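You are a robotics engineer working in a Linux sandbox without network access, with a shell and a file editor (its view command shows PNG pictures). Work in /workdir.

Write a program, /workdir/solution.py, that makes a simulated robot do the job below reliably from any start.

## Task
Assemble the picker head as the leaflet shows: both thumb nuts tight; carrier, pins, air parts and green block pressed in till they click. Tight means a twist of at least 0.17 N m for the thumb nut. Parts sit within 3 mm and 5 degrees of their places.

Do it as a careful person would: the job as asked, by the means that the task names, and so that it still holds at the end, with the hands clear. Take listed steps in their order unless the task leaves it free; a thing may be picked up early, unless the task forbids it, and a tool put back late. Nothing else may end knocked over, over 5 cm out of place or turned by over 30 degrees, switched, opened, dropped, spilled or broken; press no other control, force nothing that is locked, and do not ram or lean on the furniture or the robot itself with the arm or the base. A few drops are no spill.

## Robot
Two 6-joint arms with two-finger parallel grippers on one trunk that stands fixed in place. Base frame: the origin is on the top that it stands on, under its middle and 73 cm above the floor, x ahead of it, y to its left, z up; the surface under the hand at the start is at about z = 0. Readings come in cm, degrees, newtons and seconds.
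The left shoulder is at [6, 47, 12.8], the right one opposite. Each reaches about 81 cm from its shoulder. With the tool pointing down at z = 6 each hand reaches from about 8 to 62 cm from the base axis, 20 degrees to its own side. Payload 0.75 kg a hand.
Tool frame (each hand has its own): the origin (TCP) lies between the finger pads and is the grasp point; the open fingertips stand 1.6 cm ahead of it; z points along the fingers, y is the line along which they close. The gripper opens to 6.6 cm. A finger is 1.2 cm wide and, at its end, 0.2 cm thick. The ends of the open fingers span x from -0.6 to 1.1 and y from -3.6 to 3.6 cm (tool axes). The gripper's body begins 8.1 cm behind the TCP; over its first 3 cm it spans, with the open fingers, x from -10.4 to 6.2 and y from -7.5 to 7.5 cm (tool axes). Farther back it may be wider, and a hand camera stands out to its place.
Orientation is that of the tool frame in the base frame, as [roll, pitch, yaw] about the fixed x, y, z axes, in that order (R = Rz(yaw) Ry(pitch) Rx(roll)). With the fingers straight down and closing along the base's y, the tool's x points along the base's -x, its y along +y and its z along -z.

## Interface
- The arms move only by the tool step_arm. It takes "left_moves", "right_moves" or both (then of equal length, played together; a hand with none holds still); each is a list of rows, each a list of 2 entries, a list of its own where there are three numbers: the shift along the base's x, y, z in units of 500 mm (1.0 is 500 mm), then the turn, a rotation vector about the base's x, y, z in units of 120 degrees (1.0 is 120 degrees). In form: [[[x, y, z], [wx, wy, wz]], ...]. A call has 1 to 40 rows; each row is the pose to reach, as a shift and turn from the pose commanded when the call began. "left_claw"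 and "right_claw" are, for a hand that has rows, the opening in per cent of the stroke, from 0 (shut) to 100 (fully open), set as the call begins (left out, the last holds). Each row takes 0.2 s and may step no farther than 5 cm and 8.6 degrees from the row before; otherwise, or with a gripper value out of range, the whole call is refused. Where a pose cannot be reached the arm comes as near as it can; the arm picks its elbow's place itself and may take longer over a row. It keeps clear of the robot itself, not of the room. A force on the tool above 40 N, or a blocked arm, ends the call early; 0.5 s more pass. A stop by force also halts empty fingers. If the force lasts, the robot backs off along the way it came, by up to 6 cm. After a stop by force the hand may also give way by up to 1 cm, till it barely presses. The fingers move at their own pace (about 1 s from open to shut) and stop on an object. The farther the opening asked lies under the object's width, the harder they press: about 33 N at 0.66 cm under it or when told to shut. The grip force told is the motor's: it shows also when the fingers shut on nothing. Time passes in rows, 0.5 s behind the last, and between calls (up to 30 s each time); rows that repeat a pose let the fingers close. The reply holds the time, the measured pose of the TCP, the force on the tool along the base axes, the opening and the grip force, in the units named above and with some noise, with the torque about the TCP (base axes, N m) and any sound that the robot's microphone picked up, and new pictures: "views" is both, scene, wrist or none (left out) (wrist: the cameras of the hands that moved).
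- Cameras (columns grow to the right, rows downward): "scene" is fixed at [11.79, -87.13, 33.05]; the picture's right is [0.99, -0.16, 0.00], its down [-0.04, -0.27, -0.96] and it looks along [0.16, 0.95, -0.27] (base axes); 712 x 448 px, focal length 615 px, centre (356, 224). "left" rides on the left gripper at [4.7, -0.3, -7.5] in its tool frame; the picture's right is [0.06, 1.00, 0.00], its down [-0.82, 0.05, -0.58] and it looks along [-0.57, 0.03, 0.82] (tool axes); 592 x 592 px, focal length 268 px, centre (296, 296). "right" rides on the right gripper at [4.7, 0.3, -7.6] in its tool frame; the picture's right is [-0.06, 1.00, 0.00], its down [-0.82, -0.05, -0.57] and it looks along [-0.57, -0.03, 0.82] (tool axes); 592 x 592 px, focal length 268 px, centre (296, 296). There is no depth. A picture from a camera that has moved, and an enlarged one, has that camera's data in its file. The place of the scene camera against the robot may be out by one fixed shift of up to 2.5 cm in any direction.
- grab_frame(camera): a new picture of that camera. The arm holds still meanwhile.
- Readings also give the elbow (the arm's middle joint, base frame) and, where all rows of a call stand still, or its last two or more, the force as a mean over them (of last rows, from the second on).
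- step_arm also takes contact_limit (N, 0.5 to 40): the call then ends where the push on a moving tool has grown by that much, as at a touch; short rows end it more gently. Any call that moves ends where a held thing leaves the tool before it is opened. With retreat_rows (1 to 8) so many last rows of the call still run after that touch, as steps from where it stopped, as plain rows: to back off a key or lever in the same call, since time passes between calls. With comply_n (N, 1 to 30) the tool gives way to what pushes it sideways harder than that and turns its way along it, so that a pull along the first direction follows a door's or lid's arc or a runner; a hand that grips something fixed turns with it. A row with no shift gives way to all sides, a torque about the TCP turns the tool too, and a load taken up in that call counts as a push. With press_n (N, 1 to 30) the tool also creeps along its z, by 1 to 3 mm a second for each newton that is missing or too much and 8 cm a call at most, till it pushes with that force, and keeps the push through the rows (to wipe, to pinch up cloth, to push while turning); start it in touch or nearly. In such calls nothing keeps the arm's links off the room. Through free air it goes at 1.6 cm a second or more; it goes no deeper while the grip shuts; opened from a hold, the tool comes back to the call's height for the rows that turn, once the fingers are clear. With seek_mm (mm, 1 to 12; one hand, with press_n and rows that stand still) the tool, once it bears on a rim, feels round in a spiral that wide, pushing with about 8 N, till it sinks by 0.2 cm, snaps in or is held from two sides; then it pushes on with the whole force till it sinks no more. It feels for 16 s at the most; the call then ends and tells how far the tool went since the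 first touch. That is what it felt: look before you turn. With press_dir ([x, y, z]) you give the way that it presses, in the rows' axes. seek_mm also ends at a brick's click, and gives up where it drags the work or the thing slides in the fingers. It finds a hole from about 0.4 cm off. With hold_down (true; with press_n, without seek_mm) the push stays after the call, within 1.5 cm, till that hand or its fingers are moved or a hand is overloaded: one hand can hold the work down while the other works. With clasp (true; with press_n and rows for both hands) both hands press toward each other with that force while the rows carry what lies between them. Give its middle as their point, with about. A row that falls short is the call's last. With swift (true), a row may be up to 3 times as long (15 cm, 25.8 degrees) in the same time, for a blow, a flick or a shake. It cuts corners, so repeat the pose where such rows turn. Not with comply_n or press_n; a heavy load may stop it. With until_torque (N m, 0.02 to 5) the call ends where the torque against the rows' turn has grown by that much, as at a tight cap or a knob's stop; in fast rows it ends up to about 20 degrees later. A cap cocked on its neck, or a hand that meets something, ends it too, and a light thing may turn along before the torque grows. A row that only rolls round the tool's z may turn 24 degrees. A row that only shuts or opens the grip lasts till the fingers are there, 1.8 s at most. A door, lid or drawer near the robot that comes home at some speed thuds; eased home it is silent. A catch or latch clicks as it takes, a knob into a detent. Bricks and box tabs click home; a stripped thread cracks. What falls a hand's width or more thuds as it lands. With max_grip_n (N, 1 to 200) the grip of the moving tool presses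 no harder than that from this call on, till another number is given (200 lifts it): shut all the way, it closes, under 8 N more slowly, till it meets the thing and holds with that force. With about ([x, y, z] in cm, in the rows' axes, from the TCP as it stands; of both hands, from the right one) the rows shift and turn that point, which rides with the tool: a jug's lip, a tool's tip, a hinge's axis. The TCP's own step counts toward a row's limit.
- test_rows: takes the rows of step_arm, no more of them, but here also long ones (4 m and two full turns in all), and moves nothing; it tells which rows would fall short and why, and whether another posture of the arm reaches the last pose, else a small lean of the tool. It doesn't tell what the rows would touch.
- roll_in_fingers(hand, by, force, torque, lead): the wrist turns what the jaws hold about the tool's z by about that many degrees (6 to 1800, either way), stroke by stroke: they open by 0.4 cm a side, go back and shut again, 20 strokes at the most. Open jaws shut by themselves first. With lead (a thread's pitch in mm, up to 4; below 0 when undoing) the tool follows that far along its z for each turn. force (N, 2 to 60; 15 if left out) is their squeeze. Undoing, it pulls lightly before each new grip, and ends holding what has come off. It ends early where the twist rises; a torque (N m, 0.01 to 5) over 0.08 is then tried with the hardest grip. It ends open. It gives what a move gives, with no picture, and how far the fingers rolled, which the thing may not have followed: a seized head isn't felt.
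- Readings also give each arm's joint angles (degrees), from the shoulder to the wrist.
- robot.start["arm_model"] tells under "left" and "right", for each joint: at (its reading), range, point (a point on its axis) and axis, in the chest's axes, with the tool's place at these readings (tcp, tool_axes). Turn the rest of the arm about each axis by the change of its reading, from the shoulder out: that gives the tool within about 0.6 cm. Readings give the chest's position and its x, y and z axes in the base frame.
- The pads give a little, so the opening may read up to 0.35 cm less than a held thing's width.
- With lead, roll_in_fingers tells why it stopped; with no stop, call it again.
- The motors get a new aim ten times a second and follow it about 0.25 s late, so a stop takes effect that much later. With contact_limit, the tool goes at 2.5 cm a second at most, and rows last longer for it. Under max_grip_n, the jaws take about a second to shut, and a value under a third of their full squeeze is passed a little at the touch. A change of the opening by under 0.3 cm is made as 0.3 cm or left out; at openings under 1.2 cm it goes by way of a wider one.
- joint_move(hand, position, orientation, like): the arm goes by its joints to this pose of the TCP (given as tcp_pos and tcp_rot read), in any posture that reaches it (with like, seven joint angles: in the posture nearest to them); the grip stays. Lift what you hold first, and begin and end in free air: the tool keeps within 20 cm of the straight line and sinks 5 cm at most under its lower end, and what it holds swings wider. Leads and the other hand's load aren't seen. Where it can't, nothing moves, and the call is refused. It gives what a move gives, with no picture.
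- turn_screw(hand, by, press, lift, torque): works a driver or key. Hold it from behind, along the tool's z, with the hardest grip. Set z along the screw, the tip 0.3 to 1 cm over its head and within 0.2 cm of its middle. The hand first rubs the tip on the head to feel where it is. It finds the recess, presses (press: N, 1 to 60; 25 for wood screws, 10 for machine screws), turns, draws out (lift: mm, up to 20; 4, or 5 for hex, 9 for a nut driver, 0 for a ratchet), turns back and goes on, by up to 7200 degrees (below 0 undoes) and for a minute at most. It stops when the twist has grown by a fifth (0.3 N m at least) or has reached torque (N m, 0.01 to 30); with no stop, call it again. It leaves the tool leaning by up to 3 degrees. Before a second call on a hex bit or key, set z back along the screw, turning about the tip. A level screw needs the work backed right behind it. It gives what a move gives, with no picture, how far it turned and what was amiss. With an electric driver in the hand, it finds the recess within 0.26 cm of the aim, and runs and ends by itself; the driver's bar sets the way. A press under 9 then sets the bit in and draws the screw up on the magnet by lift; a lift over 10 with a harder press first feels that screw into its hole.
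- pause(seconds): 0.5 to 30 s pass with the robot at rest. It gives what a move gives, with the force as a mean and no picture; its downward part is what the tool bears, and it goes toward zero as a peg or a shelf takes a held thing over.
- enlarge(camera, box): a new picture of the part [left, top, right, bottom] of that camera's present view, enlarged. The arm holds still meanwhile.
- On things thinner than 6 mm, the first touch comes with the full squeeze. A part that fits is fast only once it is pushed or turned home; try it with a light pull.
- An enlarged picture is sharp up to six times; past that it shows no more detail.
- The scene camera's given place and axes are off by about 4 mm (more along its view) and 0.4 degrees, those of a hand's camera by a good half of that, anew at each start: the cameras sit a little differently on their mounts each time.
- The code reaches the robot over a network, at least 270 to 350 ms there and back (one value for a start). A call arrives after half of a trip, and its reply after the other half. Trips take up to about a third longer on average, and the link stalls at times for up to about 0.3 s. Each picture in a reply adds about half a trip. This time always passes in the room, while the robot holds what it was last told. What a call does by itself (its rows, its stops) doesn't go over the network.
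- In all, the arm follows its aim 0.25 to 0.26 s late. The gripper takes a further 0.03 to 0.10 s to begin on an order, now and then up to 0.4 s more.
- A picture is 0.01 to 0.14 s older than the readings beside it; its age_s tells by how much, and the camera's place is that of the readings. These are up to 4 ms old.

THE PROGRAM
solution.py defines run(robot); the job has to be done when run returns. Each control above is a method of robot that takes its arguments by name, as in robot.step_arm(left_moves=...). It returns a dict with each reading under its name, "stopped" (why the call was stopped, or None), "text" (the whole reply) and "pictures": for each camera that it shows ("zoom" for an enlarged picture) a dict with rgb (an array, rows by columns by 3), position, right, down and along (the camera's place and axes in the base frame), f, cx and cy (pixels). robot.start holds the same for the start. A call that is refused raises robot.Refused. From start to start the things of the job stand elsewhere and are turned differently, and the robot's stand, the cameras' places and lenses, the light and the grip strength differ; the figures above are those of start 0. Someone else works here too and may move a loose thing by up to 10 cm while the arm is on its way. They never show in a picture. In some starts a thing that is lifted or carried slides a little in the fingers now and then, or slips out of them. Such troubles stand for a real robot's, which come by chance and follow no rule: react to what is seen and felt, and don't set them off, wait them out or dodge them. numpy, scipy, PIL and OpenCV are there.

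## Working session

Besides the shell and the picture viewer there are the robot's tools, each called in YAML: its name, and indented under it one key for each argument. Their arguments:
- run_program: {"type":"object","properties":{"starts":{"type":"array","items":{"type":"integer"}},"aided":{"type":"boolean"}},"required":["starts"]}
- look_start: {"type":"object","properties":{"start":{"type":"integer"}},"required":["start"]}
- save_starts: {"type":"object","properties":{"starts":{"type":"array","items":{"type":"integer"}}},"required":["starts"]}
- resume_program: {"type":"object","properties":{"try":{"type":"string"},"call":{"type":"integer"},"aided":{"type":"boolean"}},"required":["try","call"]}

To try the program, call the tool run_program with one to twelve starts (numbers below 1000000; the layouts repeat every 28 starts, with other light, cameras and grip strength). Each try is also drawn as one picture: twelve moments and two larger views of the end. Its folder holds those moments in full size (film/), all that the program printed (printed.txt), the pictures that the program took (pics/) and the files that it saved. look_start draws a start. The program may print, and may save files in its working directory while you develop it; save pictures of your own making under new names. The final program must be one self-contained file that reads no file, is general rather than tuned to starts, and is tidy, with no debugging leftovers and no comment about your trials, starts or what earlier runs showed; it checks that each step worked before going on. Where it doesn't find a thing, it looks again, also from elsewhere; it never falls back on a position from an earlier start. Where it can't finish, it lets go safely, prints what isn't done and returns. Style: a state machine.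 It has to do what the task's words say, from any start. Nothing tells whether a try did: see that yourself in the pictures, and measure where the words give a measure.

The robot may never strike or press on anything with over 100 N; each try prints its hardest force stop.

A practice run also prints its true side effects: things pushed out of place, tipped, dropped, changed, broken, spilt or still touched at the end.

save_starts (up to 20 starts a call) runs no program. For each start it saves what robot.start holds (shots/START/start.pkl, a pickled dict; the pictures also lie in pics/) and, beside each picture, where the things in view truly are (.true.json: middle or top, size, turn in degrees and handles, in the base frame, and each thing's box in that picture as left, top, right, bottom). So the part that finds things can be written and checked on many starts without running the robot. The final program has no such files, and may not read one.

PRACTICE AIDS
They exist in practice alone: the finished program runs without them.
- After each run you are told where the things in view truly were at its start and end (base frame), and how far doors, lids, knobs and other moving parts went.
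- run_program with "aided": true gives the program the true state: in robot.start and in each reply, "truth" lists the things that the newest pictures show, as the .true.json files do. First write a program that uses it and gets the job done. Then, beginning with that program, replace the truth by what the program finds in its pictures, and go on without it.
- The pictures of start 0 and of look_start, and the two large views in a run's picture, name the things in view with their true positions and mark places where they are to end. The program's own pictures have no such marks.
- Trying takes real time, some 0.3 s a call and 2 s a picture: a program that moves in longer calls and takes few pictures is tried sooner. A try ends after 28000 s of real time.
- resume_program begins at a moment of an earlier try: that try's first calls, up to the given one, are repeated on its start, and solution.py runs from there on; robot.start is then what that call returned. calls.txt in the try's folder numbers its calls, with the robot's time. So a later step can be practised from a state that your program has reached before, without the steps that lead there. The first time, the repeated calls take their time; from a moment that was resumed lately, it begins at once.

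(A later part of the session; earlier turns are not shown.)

View /workdir/pics/a.png

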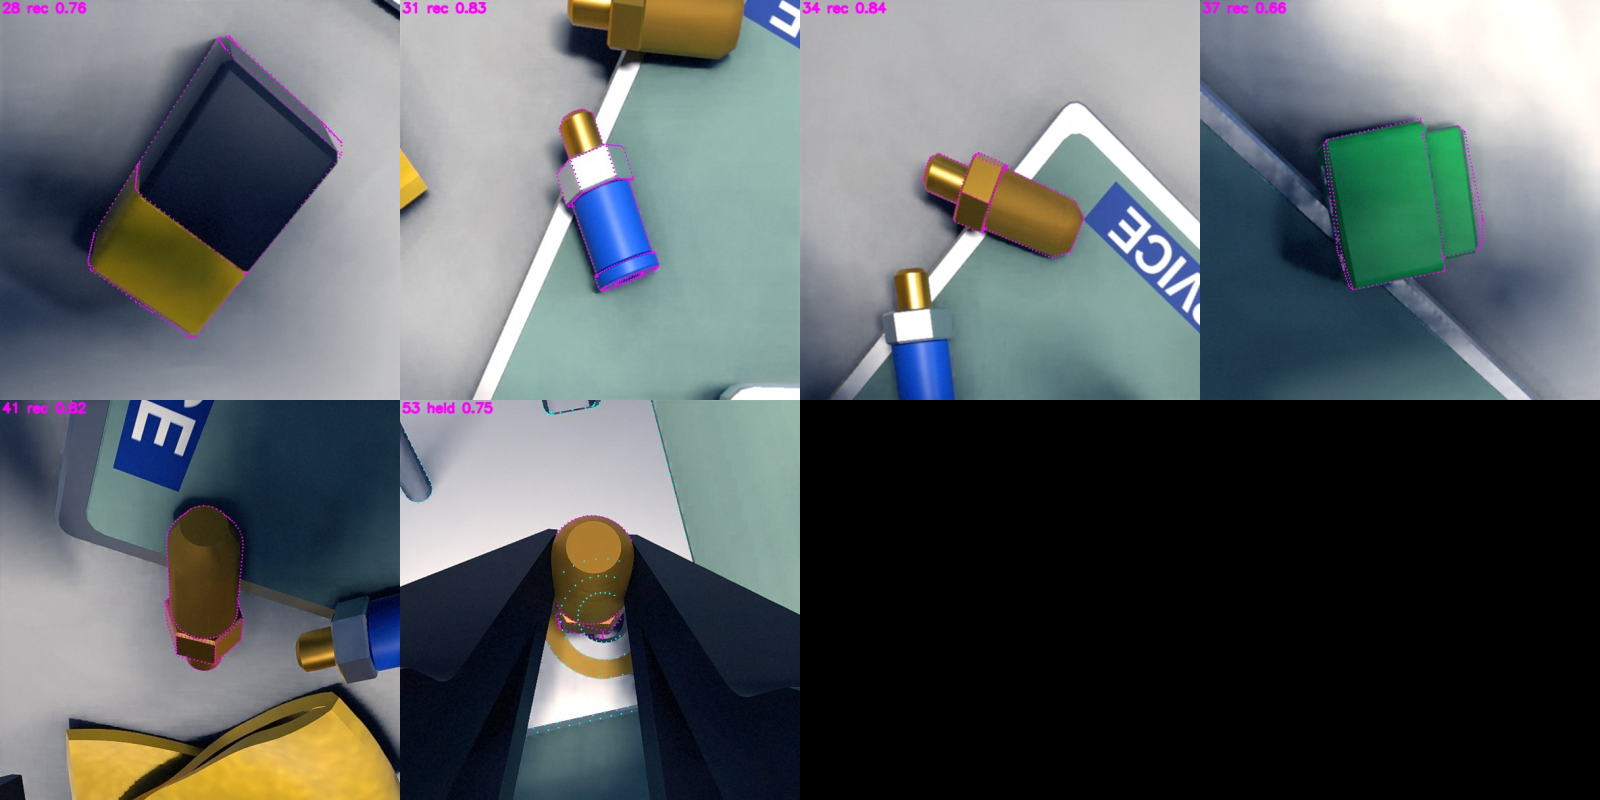

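```bash
cd /workdir && ls -la . src dev runs | head -120 && wc -l src/*.py dev/*.py
```

```text
.:
total 124
drwxr-xr-x  8 agent agent  4096 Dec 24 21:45 .
drwxr-xr-x 22 root  root   4096 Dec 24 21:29 ..
drwxr-xr-x  2 agent agent  4096 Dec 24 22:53 dev
drwxr-xr-x  2 agent agent  4096 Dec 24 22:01 pics
drwxr-xr-x 19 agent agent  4096 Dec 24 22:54 runs
drwxr-xr-x 20 agent agent  4096 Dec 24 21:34 shots
-rw-r--r--  1 agent agent 88228 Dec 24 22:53 solution.py
drwxr-xr-x  2 agent agent  4096 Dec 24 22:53 src
drwxr-xr-x  3 agent agent  4096 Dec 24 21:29 start0
-rw-r--r--  1 agent agent   584 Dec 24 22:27 t.py

dev:
total 61984
drwxr-xr-x 2 agent agent     4096 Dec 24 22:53 .
drwxr-xr-x 8 agent agent     4096 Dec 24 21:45 ..
-rw-r--r-- 1 agent agent     3337 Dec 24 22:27 ba.py
-rw-r--r-- 1 agent agent     3880 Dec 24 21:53 base0.py
-rw-r--r-- 1 agent agent     1380 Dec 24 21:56 benchP.pkl
-rw-r--r-- 1 agent agent     1370 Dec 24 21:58 benchP2.pkl
-rw-r--r-- 1 agent agent     1567 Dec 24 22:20 benchP3.pkl
-rw-r--r-- 1 agent agent      294 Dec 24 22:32 build.py
-rw-r--r-- 1 agent agent     5875 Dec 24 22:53 dbg.py
-rw-r--r-- 1 agent agent     4020 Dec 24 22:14 fing.py
-rw-r--r-- 1 agent agent     1258 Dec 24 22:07 fr1.py
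-rw-r--r-- 1 agent agent     1152 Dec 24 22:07 fr2.py
-rw-r--r-- 1 agent agent     1194 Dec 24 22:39 fr3.py
-rw-r--r-- 1 agent agent      498 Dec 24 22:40 fr4.py
-rw-r--r-- 1 agent agent     1277 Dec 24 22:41 fr5.py
-rw-r--r-- 1 agent agent     1152 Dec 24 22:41 fr6.py
-rw-r--r-- 1 agent agent      362 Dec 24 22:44 fr7.py
-rw-r--r-- 1 agent agent     1710 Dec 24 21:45 geo1.py
-rw-r--r-- 1 agent agent     2036 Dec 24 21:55 geo2.py
-rw-r--r-- 1 agent agent     1230 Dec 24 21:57 geo3.py
-rw-r--r-- 1 agent agent     3324 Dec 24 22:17 geo4.py
-rw-r--r-- 1 agent agent  1238247 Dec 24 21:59 kin.pkl
-rw-r--r-- 1 agent agent      392 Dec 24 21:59 kin1.py
-rw-r--r-- 1 agent agent     1305 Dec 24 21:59 kin2.py
-rw-r--r-- 1 agent agent     2761 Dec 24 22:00 kin3.py
-rw-r--r-- 1 agent agent     1023 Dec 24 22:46 leaf.py
-rw-r--r-- 1 agent agent      462 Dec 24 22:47 leaf2.py
-rw-r--r-- 1 agent agent     1062 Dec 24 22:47 leaf3.py
-rw-r--r-- 1 agent agent      620 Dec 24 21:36 mont.py
-rw-r--r-- 1 agent agent     5262 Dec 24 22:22 parts0.py
-rw-r--r-- 1 agent agent     1351 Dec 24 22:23 parts1.py
-rw-r--r-- 1 agent agent 46280975 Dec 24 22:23 partviews.pkl
-rw-r--r-- 1 agent agent      954 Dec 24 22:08 plot.py
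-rw-r--r-- 1 agent agent      783 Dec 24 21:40 recs.py
-rw-r--r-- 1 agent agent      519 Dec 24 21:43 rect.py
-rw-r--r-- 1 agent agent      266 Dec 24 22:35 sheet.py
-rw-r--r-- 1 agent agent      952 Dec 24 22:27 tools.py
-rw-r--r-- 1 agent agent 15774323 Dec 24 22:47 v011.pkl
-rw-r--r-- 1 agent agent     1279 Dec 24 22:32 x1.py
-rw-r--r-- 1 agent agent     1029 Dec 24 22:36 x2.py
-rw-r--r-- 1 agent agent      885 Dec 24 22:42 x3.py
-rw-r--r-- 1 agent agent      881 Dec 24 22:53 x4.py

runs:
total 76
drwxr-xr-x 19 agent agent 4096 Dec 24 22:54 .
drwxr-xr-x  8 agent agent 4096 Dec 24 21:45 ..
drwxr-xr-x  4 agent agent 4096 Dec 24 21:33 002_start0
drwxr-xr-x  4 agent agent 4096 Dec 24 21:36 004_start1
drwxr-xr-x  5 agent agent 4096 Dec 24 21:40 005_start1
drwxr-xr-x  5 agent agent 4096 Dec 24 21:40 005_start8
drwxr-xr-x  5 agent agent 4096 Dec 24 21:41 006_start7
drwxr-xr-x  5 agent agent 4096 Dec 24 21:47 007_start1
drwxr-xr-x  5 agent agent 4096 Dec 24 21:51 007_start13
drwxr-xr-x  5 agent agent 4096 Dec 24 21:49 007_start2
drwxr-xr-x  5 agent agent 4096 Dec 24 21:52 008_start1
drwxr-xr-x  5 agent agent 4096 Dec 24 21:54 009_start1
drwxr-xr-x  4 agent agent 4096 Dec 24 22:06 010_start1
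drwxr-xr-x  4 agent agent 4096 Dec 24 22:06 010_start2
drwxr-xr-x  5 agent agent 4096 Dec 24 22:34 011_start1
drwxr-xr-x  4 agent agent 4096 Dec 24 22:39 012_start1
drwxr-xr-x  4 agent agent 4096 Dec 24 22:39 012_start2
drwxr-xr-x  4 agent agent 4096 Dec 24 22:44 013_start1
drwxr-xr-x  6 agent agent 4096 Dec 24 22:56 014_start1

src:
total 104
drwxr-xr-x 2 agent agent  4096 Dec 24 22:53 .
drwxr-xr-x 8 agent agent  4096 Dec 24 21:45 ..
-rw-r--r-- 1 agent agent 10013 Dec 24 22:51 a_geometry.py
-rw-r--r-- 1 agent agent 14168 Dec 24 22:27 b_vision.py
-rw-r--r-- 1 agent agent  8382 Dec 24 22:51 c_models.py
-rw-r--r-- 1 agent agent 11909 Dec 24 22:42 d_arm.py
-rw-r--r-- 1 agent agent  9970 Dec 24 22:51 e_world.py
-rw-r--r-- 1 agent agent  5014 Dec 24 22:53 f_find.py
-rw-r--r-- 1 agent agent 12147 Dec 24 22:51 g_plan.py
-rw-r--r-- 1 agent agent  9858 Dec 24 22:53 h_job.py
   259 src/a_geometry.py
   266 src/b_vision.py
   173 src/c_models.py
   236 src/d_arm.py
   184 src/e_world.py
    95 src/f_find.py
   242 src/g_plan.py
   230 src/h_job.py
    65 dev/ba.py
    78 dev/base0.py
     7 dev/build.py
    97 dev/dbg.py
    76 dev/fing.py
    25 dev/fr1.py
    27 dev/fr2.py
    21 dev/fr3.py
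     8 dev/fr4.py
    23 dev/fr5.py
    21 dev/fr6.py
     5 dev/fr7.py
    30 dev/geo1.py
    33 dev/geo2.py
    20 dev/geo3.py
    52 dev/geo4.py
     8 dev/kin1.py
    23 dev/kin2.py
    50 dev/kin3.py
    16 dev/leaf.py
     7 dev/leaf2.py
    19 dev/leaf3.py
    13 dev/mont.py
    74 dev/parts0.py
    18 dev/parts1.py
    17 dev/plot.py
    13 dev/recs.py
     9 dev/rect.py
     8 dev/sheet.py
    18 dev/tools.py
    22 dev/x1.py
    17 dev/x2.py
    17 dev/x3.py
    17 dev/x4.py
  2639 total
```

```bash
cd /workdir && cat src/a_geometry.py src/b_vision.py
```

```text
import functools
import math

import cv2
import numpy as np
from scipy.linalg import block_diag
from scipy.spatial import ConvexHull
from scipy.spatial.transform import Rotation

EX, EY, EZ = np.eye(3)


# ----------------------------------------------------------------------------
# Geometry. Lengths are in cm and poses are 4 x 4 matrices.
# ----------------------------------------------------------------------------

def unit(v):
    v = np.asarray(v, float)
    return v / np.maximum(np.linalg.norm(v, axis=-1, keepdims=True), 1e-12)


def norm(v):
    return float(np.linalg.norm(v))


def cross(a, b):
    return np.array([a[1] * b[2] - a[2] * b[1], a[2] * b[0] - a[0] * b[2], a[0] * b[1] - a[1] * b[0]])


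def skew(v):
    return np.array([[0, -v[2], v[1]], [v[2], 0, -v[0]], [-v[1], v[0], 0]])


def rot(w):
    """Rotation matrix of a rotation vector in radians."""
    angle = norm(w)
    if angle < 1e-12:
        return np.eye(3)
    k = skew(np.asarray(w) / angle)
    return np.eye(3) + math.sin(angle) * k + (1 - math.cos(angle)) * k @ k


def rotvec(r):
    return Rotation.from_matrix(r[:3, :3]).as_rotvec()


def turn(axis, degrees):
    return rot(np.asarray(axis, float) * math.radians(degrees))


def angle_between(a, b):
    return math.degrees(math.acos(np.clip(unit(a) @ unit(b), -1, 1)))


def swing(a, b):
    """The shortest rotation that takes direction a to direction b."""
    axis = cross(a, b)
    if norm(axis) < 1e-9:
        axis = cross(a, EX if abs(a[0]) < 0.9 else EY)
    return turn(unit(axis), angle_between(a, b))


def pose(p=(0, 0, 0), r=None):
    t = np.eye(4)
    t[:3, 3] = p
    if r is not None:
        t[:3, :3] = r
    return t


def inv(t):
    return pose(-t[:3, :3].T @ t[:3, 3], t[:3, :3].T)


def apply(t, points):
    return np.asarray(points, float) @ t[:3, :3].T + t[:3, 3]


def shifted(t, shift):
    return pose(t[:3, 3] + shift, t[:3, :3])


def twisted(t, twist, centre):
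    """Pose t after a shift twist[:3] and a turn twist[3:] about centre."""
    r = rot(twist[3:])
    return pose(centre + twist[:3] + r @ (t[:3, 3] - centre), r @ t[:3, :3])


def twist_between(a, b):
    """The twist about a's origin that takes pose a to pose b."""
    return np.r_[b[:3, 3] - a[:3, 3], rotvec(b[:3, :3] @ a[:3, :3].T)]


def blend(a, b, share):
    return twisted(a, twist_between(a, b) * share, a[:3, 3])


def heading_of(t):
    return math.degrees(math.atan2(t[1, 0], t[0, 0]))


def spread(cm, degrees):
    """Covariance of a twist from its standard deviations."""
    return np.diag(np.r_[np.ones(3) * cm, np.radians(np.ones(3) * degrees)] ** 2)


def circle(radius, sides=32):
    a = np.arange(sides) * 2 * np.pi / sides
    return radius * np.c_[np.cos(a), np.sin(a)]


def oblong(sx, sy, corner):
    """Outline of a rectangle with rounded corners."""
    points = []
    for k, (u, v) in enumerate(((1, 1), (-1, 1), (-1, -1), (1, -1))):
        for a in np.radians(90 * k + np.linspace(0, 90, 5)):
            points.append((u * (sx / 2 - corner) + corner * np.cos(a), v * (sy / 2 - corner) + corner * np.sin(a)))
    return np.array(points)


class Solid:
    """A convex body, as the planes that bound it."""

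    def __init__(self, normals, offsets, corners):
        self.normals, self.offsets, self.corners = normals, offsets, corners
        self.bounds = np.array([corners.min(0), corners.max(0)])
        self.centre = self.bounds.mean(0)
        self.radius = np.linalg.norm(corners - self.centre, axis=1).max()

    @staticmethod
    def around(corners):
        corners = np.asarray(corners, float)
        planes = np.unique(ConvexHull(corners).equations.round(5), axis=0)
        return Solid(planes[:, :3], -planes[:, 3], corners)

    @staticmethod
    def box(x, y, z):
        return Solid.around([(a, b, c) for a in x for b in y for c in z])

    def moved(self, t):
        normals = self.normals @ t[:3, :3].T
        return Solid(normals, self.offsets + normals @ t[:3, 3], apply(t, self.corners))

    def gap(self, points):
        """How far each point is outside (never more than the true distance)."""
        return (points @ self.normals.T - self.offsets).max(-1)

    def hides(self, points, eye, margin):
        """Which points cannot be seen from eye, were the body grown by margin."""
        hidden = np.zeros(len(points), bool)
        ray, to_centre = points - eye, self.centre - eye
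        share = np.clip(ray @ to_centre / (ray * ray).sum(1), 0, 1)
        near = np.linalg.norm(ray * share[:, None] - to_centre, axis=1) < self.radius + 2 * max(margin, 0)
        if near.any():
            a = points[near] @ self.normals.T - self.offsets - margin
            b = self.normals @ eye - self.offsets - margin
            t = a / np.where(np.abs(a - b) < 1e-9, 1e-9, a - b)
            enter, leave = np.where(a > 0, t, 0).max(1), np.where(b > 0, t, 1).min(1)
            hidden[near] = (enter < leave) & ~((a > 0) & (b > 0)).any(1)
        return hidden


class Shape:
    """A rigid thing as cameras see it: points on its edges, coloured points on its faces, convex solids.

    A row of edges holds: place, direction, the normals of both faces, crease, weight, depth below the surface
    and colour class. A row of skin holds: place, normal and colour class.
    """

    def __init__(self, step):
        self.step = step
        self.edges = np.zeros((0, 16))
        self.skin = np.zeros((0, 7))
        self.solids = []

    def line(self, a, b, n1, n2, crease=1, weight=1.0, sunk=0.0, colour=-1):
        """An edge between faces with normals n1 and n2; one that is no crease shows only as an outline."""
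        count = self.pieces(norm(b - a))
        points = a + np.outer((np.arange(count) + 0.5) / count, b - a)
        weight *= min(1.0, norm(b - a) / count / self.step)
        rest = np.tile(np.r_[unit(b - a), n1, n2, crease, weight, sunk, colour], (count, 1))
        self.edges = np.vstack([self.edges, np.c_[points, rest]])

    def pieces(self, length):
        return max(1, round(length / self.step))

    def mark(self, outline, z, at=(0, 0), up=1, weight=1.0):
        """An outline drawn on a level face that looks up or (up=-1) down."""
        points = np.c_[outline + at, np.full(len(outline), z)]
        for a, b in zip(points, np.roll(points, -1, 0)):
            self.line(a, b, up * EZ, up * EZ, 1, weight)
        return self

    def hole(self, outline, mouth, z, chamfer, at=(0, 0), up=1, weight=1.0):
        """A hole in a level face, with a chamfer from the outline mouth down to its own outline."""
        self.mark(mouth, z, at, up, 0.5 * weight)
        points = np.c_[outline + at, np.full(len(outline), z - up * chamfer)]
        for a, b in zip(points, np.roll(points, -1, 0)):
            wall = cross(EZ, unit(b - a))
            self.line(a, b, unit(wall + up * EZ), wall, 1, 0.5 * weight, up * chamfer)
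        return self

    def bore(self, radius, z, chamfer, **options):
        return self.hole(circle(radius, 24), circle(radius + chamfer, 24), z, chamfer, **options)

    def paint(self, points, normal, colour):
        points = np.atleast_2d(points)
        normals = np.broadcast_to(normal, points.shape)
        self.skin = np.vstack([self.skin, np.c_[points, normals, np.full(len(points), colour)]])
        return self

    def cap(self, outline, z, shares, colour, up=1):
        """Colours a level face, at the given shares of its outline."""
        for share in shares:
            self.paint(np.c_[outline * share, np.full(len(outline), z)], up * EZ, colour)
        return self

    def loft(self, rings, at=(0, 0), colour=-1, creases=None, weight=1.0):
        """A convex body through outlines at rising heights; creases lists the rings that show as edges."""
        v = np.array([np.c_[outline + at, np.full(len(outline), z)] for z, outline in rings])
        ahead = np.roll(v, -1, 1)
        normals = unit(np.cross(ahead[:-1] - v[:-1], v[1:] - v[:-1]))
        sides = v.shape[1]
        for i in range(len(v)):
            for j in range(sides):
                below = normals[i - 1, j] if i else -EZ
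                above = normals[i, j] if i < len(normals) else EZ
                self.line(v[i, j], ahead[i, j], below, above, creases is None or i in creases, weight, 0, colour)
                if i < len(normals):
                    sharp = normals[i, j - 1] @ above < 0.8
                    self.line(v[i, j], v[i + 1, j], normals[i, j - 1], above, sharp, weight, 0, colour)
                    if colour >= 0 and v[i + 1, j, 2] - v[i, j, 2] > 0.3:
                        self._paint_side(v[i, j], ahead[i, j], v[i + 1, j] - v[i, j], above, colour)
        self.solids.append(Solid.around(v[:, ::2 if sides > 24 else 1].reshape(-1, 3)))
        return self

    def _paint_side(self, a, b, rise, normal, colour):
        spacing = 4 * self.step
        across, up = max(1, int(norm(b - a) / spacing)), max(1, int(norm(rise) / spacing))
        self.paint([a + (b - a) * (i + 0.5) / across + rise * (k + 0.5) / up
                    for i in range(across) for k in range(up)], normal, colour)

    def lathe(self, profile, at=(0, 0), sides=32, **options):
        return self.loft([(z, circle(r, sides)) for z, r in profile], at, **options)

    def block(self, sx, sy, z0, z1, corner, chamfers=(0, 0), at=(0, 0), **options):
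        """A box with rounded upright edges, chamfered below and above."""
        low, high = chamfers
        rings = ([(z0, low)] if low else []) + [(z0 + low, 0), (z1 - high, 0)] + ([(z1, high)] if high else [])
        outlines = [(z, oblong(sx - 2 * cut, sy - 2 * cut, max(corner - cut, 0.04))) for z, cut in rings]
        return self.loft(outlines, at, **options)

    def centred(self):
        """Moves the origin from the foot up to half the height."""
        half = max(s.corners[:, 2].max() for s in self.solids) / 2
        self.edges[:, 2] -= half
        self.skin[:, 2] -= half
        self.solids = [s.moved(pose((0, 0, -half))) for s in self.solids]
        return self

# ----------------------------------------------------------------------------
# Vision: shapes are fitted to the edges in pictures.
# ----------------------------------------------------------------------------

BLUE, GREEN, RED, WARM, DARK, GREY = range(6)


def ramp(x, low, high):
    return np.clip((x - low) / (high - low), 0, 1)


def colour_shares(rgb):
    """How much each pixel is of each colour class, from 0 to 1."""
    r, g, b = np.moveaxis(np.log(rgb + 12), -1, 0)
    blue = ramp(b - r, 0.7, 1.1) * ramp(b - g, 0.35, 0.6)
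    green = ramp(g - r, 0.4, 0.75) * ramp(g - b, 0.15, 0.35)
    red = ramp(r - g, 0.45, 0.8) * ramp(r - g - (g - b), 0.2, 0.5)
    warm = ramp(g - b, 0.17, 0.42) * ramp(r - g, -0.15, 0) * (1 - red)
    dark = ramp(rgb.max(-1), 110, 60)
    grey = ramp(2 * g - r - b, 0.25, 0.1) * (1 - np.maximum(np.maximum(blue, red), warm))
    return np.stack([blue, green, red, warm, dark, grey]).astype(np.float32)


class View:
    """A picture, the pose of its camera, and the solids (in the camera's frame) that ride in front of it."""

    def __init__(self, picture, t=None, blinds=()):
        self.rgb = np.ascontiguousarray(picture["rgb"][..., :3])
        self.f, self.centre = picture["f"], np.array([picture["cx"], picture["cy"]]) - 0.5
        self.size = np.array(self.rgb.shape[1::-1])
        self.pose = View.given_pose(picture) if t is None else t
        self.blinds = list(blinds)
        self.smooth = cv2.GaussianBlur(self.rgb.astype(np.float32), (0, 0), 0.7)
        self._maps = {}

    @staticmethod
    def given_pose(picture):
        axes = np.array([picture["right"], picture["down"], picture["along"]], float).T
        return pose(picture["position"], Rotation.from_matrix(axes).as_matrix())

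    def project(self, points):
        local = apply(inv(self.pose), points)
        return local[..., :2] / np.maximum(local[..., 2:], 0.5) * self.f + self.centre

    def rays(self, pixels):
        flat = (np.asarray(pixels, float) - self.centre) / self.f
        return unit(np.concatenate([flat, np.ones_like(flat[..., :1])], -1) @ self.pose[:3, :3].T)

    def on_level(self, pixels, z):
        rays, eye = self.rays(pixels), self.pose[:3, 3]
        return eye + rays * (z - eye[2]) / np.minimum(rays[..., 2:], -1e-3)

    def shows(self, points, blockers=(), border=3):
        """Which points lie in the picture with nothing known in front of them."""
        local = apply(inv(self.pose), points)
        pixels = self.project(points)
        seen = (local[:, 2] > 2) & ((pixels > border) & (pixels < self.size - 1 - border)).all(1)
        for solid in self.blinds:
            seen[seen] = ~solid.hides(local[seen], np.zeros(3), 0.06)
        for solid in blockers:
            seen[seen] = ~solid.hides(points[seen], self.pose[:3, 3], 0.05)
        return seen

    def sample(self, pixels):
        pixels = np.asarray(pixels, np.float32)
        grid = pixels.reshape(len(pixels), -1, 2)
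        values = cv2.remap(self.smooth, grid, None, cv2.INTER_LINEAR, borderMode=cv2.BORDER_REPLICATE)
        return values.reshape(pixels.shape[:-1] + (3,))

    def maps(self, shrink):
        """Of the shrunken picture: nearness to a sharp edge in each of eight directions, then the colour shares."""
        if shrink not in self._maps:
            small = cv2.resize(self.smooth, None, fx=1 / shrink, fy=1 / shrink, interpolation=cv2.INTER_AREA)
            level = cv2.GaussianBlur(small.mean(2), (0, 0), 1.5) + 25
            sharp = small - cv2.GaussianBlur(small, (0, 0), 2.0)
            gx, gy = cv2.Sobel(sharp, -1, 1, 0) / 8, cv2.Sobel(sharp, -1, 0, 1) / 8
            xx, xy, yy = [cv2.GaussianBlur(m.mean(2), (0, 0), 0.6) for m in (gx * gx, gx * gy, gy * gy)]
            power = np.hypot(xx - yy, 2 * xy) / level ** 2
            strength, heading = power / (power + 0.018 ** 2), np.arctan2(2 * xy, xx - yy)
            maps = []
            for k in range(8):
                response = strength * np.maximum(np.cos(heading - k * np.pi / 4), 0) ** 3
                maps.append(cv2.GaussianBlur(cv2.dilate(response, np.ones((2, 2))), (0, 0), 0.9))
            self._maps[shrink] = np.uint8(255 * np.concatenate([maps, colour_shares(small)]))
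        return self._maps[shrink]


def outline_of(shape, t, view, blockers=(), most=400):
    """The shape's visible edge points at pose t: places, pixels, normals in the picture, weights, hues.

    A row of hues holds the colour class beside the edge and whether the edge is on the silhouette.
    """
    eye = apply(inv(t), view.pose[:3, 3])
    edges = shape.edges
    sight = eye - edges[:, :3]
    front1, front2 = (sight * edges[:, 6:9]).sum(1) > 0, (sight * edges[:, 9:12]).sum(1) > 0
    edges = np.c_[edges, front1 != front2][(front1 != front2) | (front1 & (edges[:, 12] > 0))]
    pixels = view.project(apply(t, edges[:, :3]))
    edges = edges[((pixels > 0) & (pixels < view.size)).all(1)]
    if len(edges) > 1.5 * most:
        total = np.cumsum(edges[:, 13])
        edges = edges[np.unique(np.searchsorted(total, (np.arange(1.5 * most) + 0.5) * total[-1] / (1.5 * most + 1)))]
        edges[:, 13] = 1
    edges = edges[view.shows(apply(t, edges[:, :3]), blockers)]
    for solid in shape.solids:
        edges = edges[~solid.hides(edges[:, :3] + np.outer(edges[:, 14], EZ), eye, -0.03)]
    points = apply(t, edges[:, :3])
    pixels = view.project(points)
    along = view.project(points + 0.01 * edges[:, 3:6] @ t[:3, :3].T) - pixels
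    full = 0.01 * view.f / np.linalg.norm(points - view.pose[:3, 3], axis=1)
    weights = edges[:, 13] * np.minimum(np.linalg.norm(along, axis=1) / full, 1)
    return points, pixels, unit(along)[:, ::-1] * (1, -1), weights, edges[:, 15:].astype(int)


def edge_marks(view, pixels, normals, hues, reach, count=4):
    """Offsets and strengths (0 to 1) of the sharpest edges across each of the given points."""
    offsets = np.arange(-reach - 3, reach + 4)
    across = pixels[:, None] + normals[:, None] * offsets[:, None]
    along = (normals[:, ::-1] * (1, -1))[:, None]
    strip = sum(view.sample(across + k * along) for k in (-1.5, 0, 1.5)) / 3
    slope = np.linalg.norm(strip[:, 2:] - strip[:, :-2], axis=2) / 2
    level = strip[:, 3:-3].mean(2) + 25
    before, here, after = slope[:, 1:-3], slope[:, 2:-2], slope[:, 3:-1]
    wide = cv2.blur(slope, (13, 1))[:, 2:-2]
    contrast = np.maximum(here - 0.6 * wide, 0) / level
    strength = contrast ** 2 / (contrast ** 2 + 0.03 ** 2) * ((here >= before) & (here > after))
    hued = (hues[:, 0] >= 0) & (hues[:, 0] < DARK)
    if hued.any():
        share = colour_shares(strip[hued])[hues[hued, 0], np.arange(hued.sum())]
        more, less = np.maximum(share[:, :-6], share[:, 6:]), np.minimum(share[:, :-6], share[:, 6:])
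        fitting = ramp(more - 0.5 * less * hues[hued, 1:], 0, 0.8)
        strength[hued] *= 1 - 0.8 * share.max(1, keepdims=True) * (1 - fitting)
    places = offsets[3:-3] + 0.5 * (before - after) / np.minimum(before - 2 * here + after, -1e-6)
    best = np.argsort(-strength, 1)[:, :count]
    return np.take_along_axis(places, best, 1), np.take_along_axis(strength, best, 1)


class Fit:
    """A fitted pose, its information matrix, and the share of the outline that met an edge."""

    def __init__(self, t, information, score, count):
        self.pose, self.information, self.score, self.count = t, information, score, count


def fit_shape(shape, t, views, covariance, blockers=(), blur=(4.0, 2.0, 1.2), prior=None, centre=None, most=400):
    """Fits the pose to the views' edges. blur: the slack (pixels) of each round; covariance: of the prior pose."""
    prior = t if prior is None else prior
    centre = prior[:3, 3] if centre is None else centre
    stiffness = np.linalg.inv(covariance)
    information, score, count = np.zeros((6, 6)), 0.0, 0.0
    for slack in blur:
        rows = []
        for view in views:
            points, pixels, normals, weights, hues = outline_of(shape, t, view, blockers, most)
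            if len(points) < 4:
                continue
            local = apply(inv(view.pose), points)
            gradient = np.c_[normals, -(normals * local[:, :2]).sum(1) / local[:, 2]] * view.f / local[:, 2:]
            gradient = gradient @ view.pose[:3, :3].T
            rows.append((np.c_[gradient, np.cross(points - centre, gradient)], weights,
                         *edge_marks(view, pixels, normals, hues, int(2.5 * slack + 2))))
        if not rows:
            return Fit(t, np.zeros((6, 6)), 0.0, 0.0)
        jacobian, weights, places, strengths = (np.concatenate(r) for r in zip(*rows))
        change = t @ inv(prior)
        drift = np.r_[apply(change, centre) - centre, rotvec(change)]
        step, count = np.zeros(6), weights.sum()
        trust = min(1.0, 60 / count)
        for width in slack * np.array([1.0, 1.0, 0.85, 0.85, 0.7, 0.7]):
            misses = places - (jacobian @ step)[:, None]
            likely = strengths * np.exp(-0.5 * (misses / width) ** 2)
            likely /= likely.sum(1, keepdims=True) + 0.15
            pull = weights * trust / width ** 2
            information = jacobian.T @ (jacobian * (pull * likely.sum(1))[:, None])
            step += np.linalg.solve(information + stiffness,
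                                    jacobian.T @ (pull * (likely * misses).sum(1)) - stiffness @ (drift + step))
        misses = places - (jacobian @ step)[:, None]
        score = weights @ (strengths * np.exp(-0.5 * (misses / max(slack, 1.5)) ** 2)).max(1) / count
        t = twisted(t, step, centre)
    return Fit(t, information, score, count)


def skin_of(shape, t, view, blockers=(), most=150):
    """The pixels and colour classes of the shape's visible coloured points."""
    eye = apply(inv(t), view.pose[:3, 3])
    skin = shape.skin[(unit(eye - shape.skin[:, :3]) * shape.skin[:, 3:6]).sum(1) > 0.3]
    skin = skin[::len(skin) // most + 1]
    skin = skin[view.shows(apply(t, skin[:, :3]), blockers)]
    for solid in shape.solids:
        skin = skin[~solid.hides(skin[:, :3], eye, -0.06)]
    return view.project(apply(t, skin[:, :3])), skin[:, 6].astype(int)


def silhouette(shape, t, view):
    mask = np.zeros(view.size[::-1], np.uint8)
    for solid in shape.solids:
        corners = np.clip(view.project(apply(t, solid.corners)), -5000, 5000)
        cv2.fillConvexPoly(mask, cv2.convexHull(np.int32(corners * 8)), 1, shift=3)
    return mask


def colour_match(shape, t, views, hue, blockers=()):
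    """The share of the shape that has its own colours, and the share of its surroundings that has its hue."""
    inside, outside = [], []
    for view in views:
        pixels, colours = skin_of(shape, t, view, blockers)
        if len(pixels) < 4:
            continue
        inside.append(colour_shares(view.sample(pixels))[colours, np.arange(len(colours))].mean())
        if hue < DARK:
            gap = cv2.distanceTransform(1 - silhouette(shape, t, view), cv2.DIST_L2, 3)
            per_cm = view.f / norm(t[:3, 3] - view.pose[:3, 3])
            rim = np.argwhere((gap > 1.5 + 0.05 * per_cm) & (gap < 2.5 + 0.3 * per_cm))[:, ::-1]
            if len(rim):
                outside.append(colour_shares(view.sample(rim[::len(rim) // 400 + 1]))[hue].mean())
    return float(np.mean(inside or [0])), float(np.mean(outside or [0]))


def slide_scores(shape, t, view, reach, shrink, colour_weight=0.0, blockers=(), most=90):
    """How well the shape matches when slid by up to reach shrunken pixels each way, from 0 to 1."""
    _, pixels, normals, weights, _ = outline_of(shape, t, view, blockers, most)
    layers = np.rint(np.arctan2(normals[:, 1], normals[:, 0]) * 8 / np.pi).astype(int) % 8
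    weights = (1 - colour_weight) * weights / (weights.sum() + 3)
    if colour_weight:
        spots, colours = skin_of(shape, t, view, blockers, 40)
        pixels, layers = np.r_[pixels, spots], np.r_[layers, 8 + colours]
        weights = np.r_[weights, np.full(len(spots), colour_weight / (len(spots) + 1))]
    side = 2 * reach + 1
    if not len(pixels):
        return np.zeros((side, side), np.float32)
    maps = view.maps(shrink)
    cells = np.rint((pixels + 0.5) / shrink - 0.5).astype(int) - reach
    low, high = cells.min(0), cells.max(0) + side
    window = np.full((len(maps), *(high - low)[::-1]), 30, np.uint8)
    a, b = np.maximum(low, 0), np.minimum(high, maps.shape[:0:-1])
    window[:, a[1] - low[1]:b[1] - low[1], a[0] - low[0]:b[0] - low[0]] = maps[:, a[1]:b[1], a[0]:b[0]]
    patches = np.lib.stride_tricks.sliding_window_view(window, (side, side), (1, 2))
    u, v = (cells - low).T
    return np.einsum("i,ijk->jk", np.float32(weights / 255), patches[layers, v, u])


def best_slide(scores, shrink, slack):
    """The best score and its slide in pixels; slides of slack pixels lose a tenth."""
    steps = (np.arange(len(scores)) - len(scores) // 2) * shrink
    scores = scores * (1 - 0.1 * (steps[:, None] ** 2 + steps ** 2) / slack ** 2)
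    v, u = np.unravel_index(scores.argmax(), scores.shape)
    return float(scores[v, u]), np.array([steps[u], steps[v]], float)


def match_on_level(shape, t, views, radius, colour_weight, blockers=(), grain=0.13):
    """The best score and pose of the shape when shifted level by up to radius along x and y."""
    steps = np.arange(-radius, radius + 0.01, grain)
    shifts = np.stack([*np.meshgrid(steps, steps), np.zeros((len(steps),) * 2)], -1)
    total = np.zeros(shifts.shape[:2], np.float32)
    for view in views:
        middle = view.project(t[:3, 3])
        slides = view.project(t[:3, 3] + shifts) - middle
        per_cm = view.f / max(apply(inv(view.pose), t[:3, 3])[2], 3)
        shrink = min((1, 2, 3, 4, 6, 8), key=lambda s: abs(math.log(s / (0.8 * grain * per_cm))))
        reach = min(int(np.abs(slides).max() / shrink) + 1, 120)
        scores = slide_scores(shape, t, view, reach, shrink, colour_weight, blockers)
        scores = cv2.remap(scores, np.float32(slides / shrink + reach), None, cv2.INTER_LINEAR)
        total += 0.5 * (scores + cv2.dilate(scores, np.ones((5, 5))))
    best = np.unravel_index(total.argmax(), total.shape)
    return float(total[best]) / len(views), shifted(t, shifts[best])
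```

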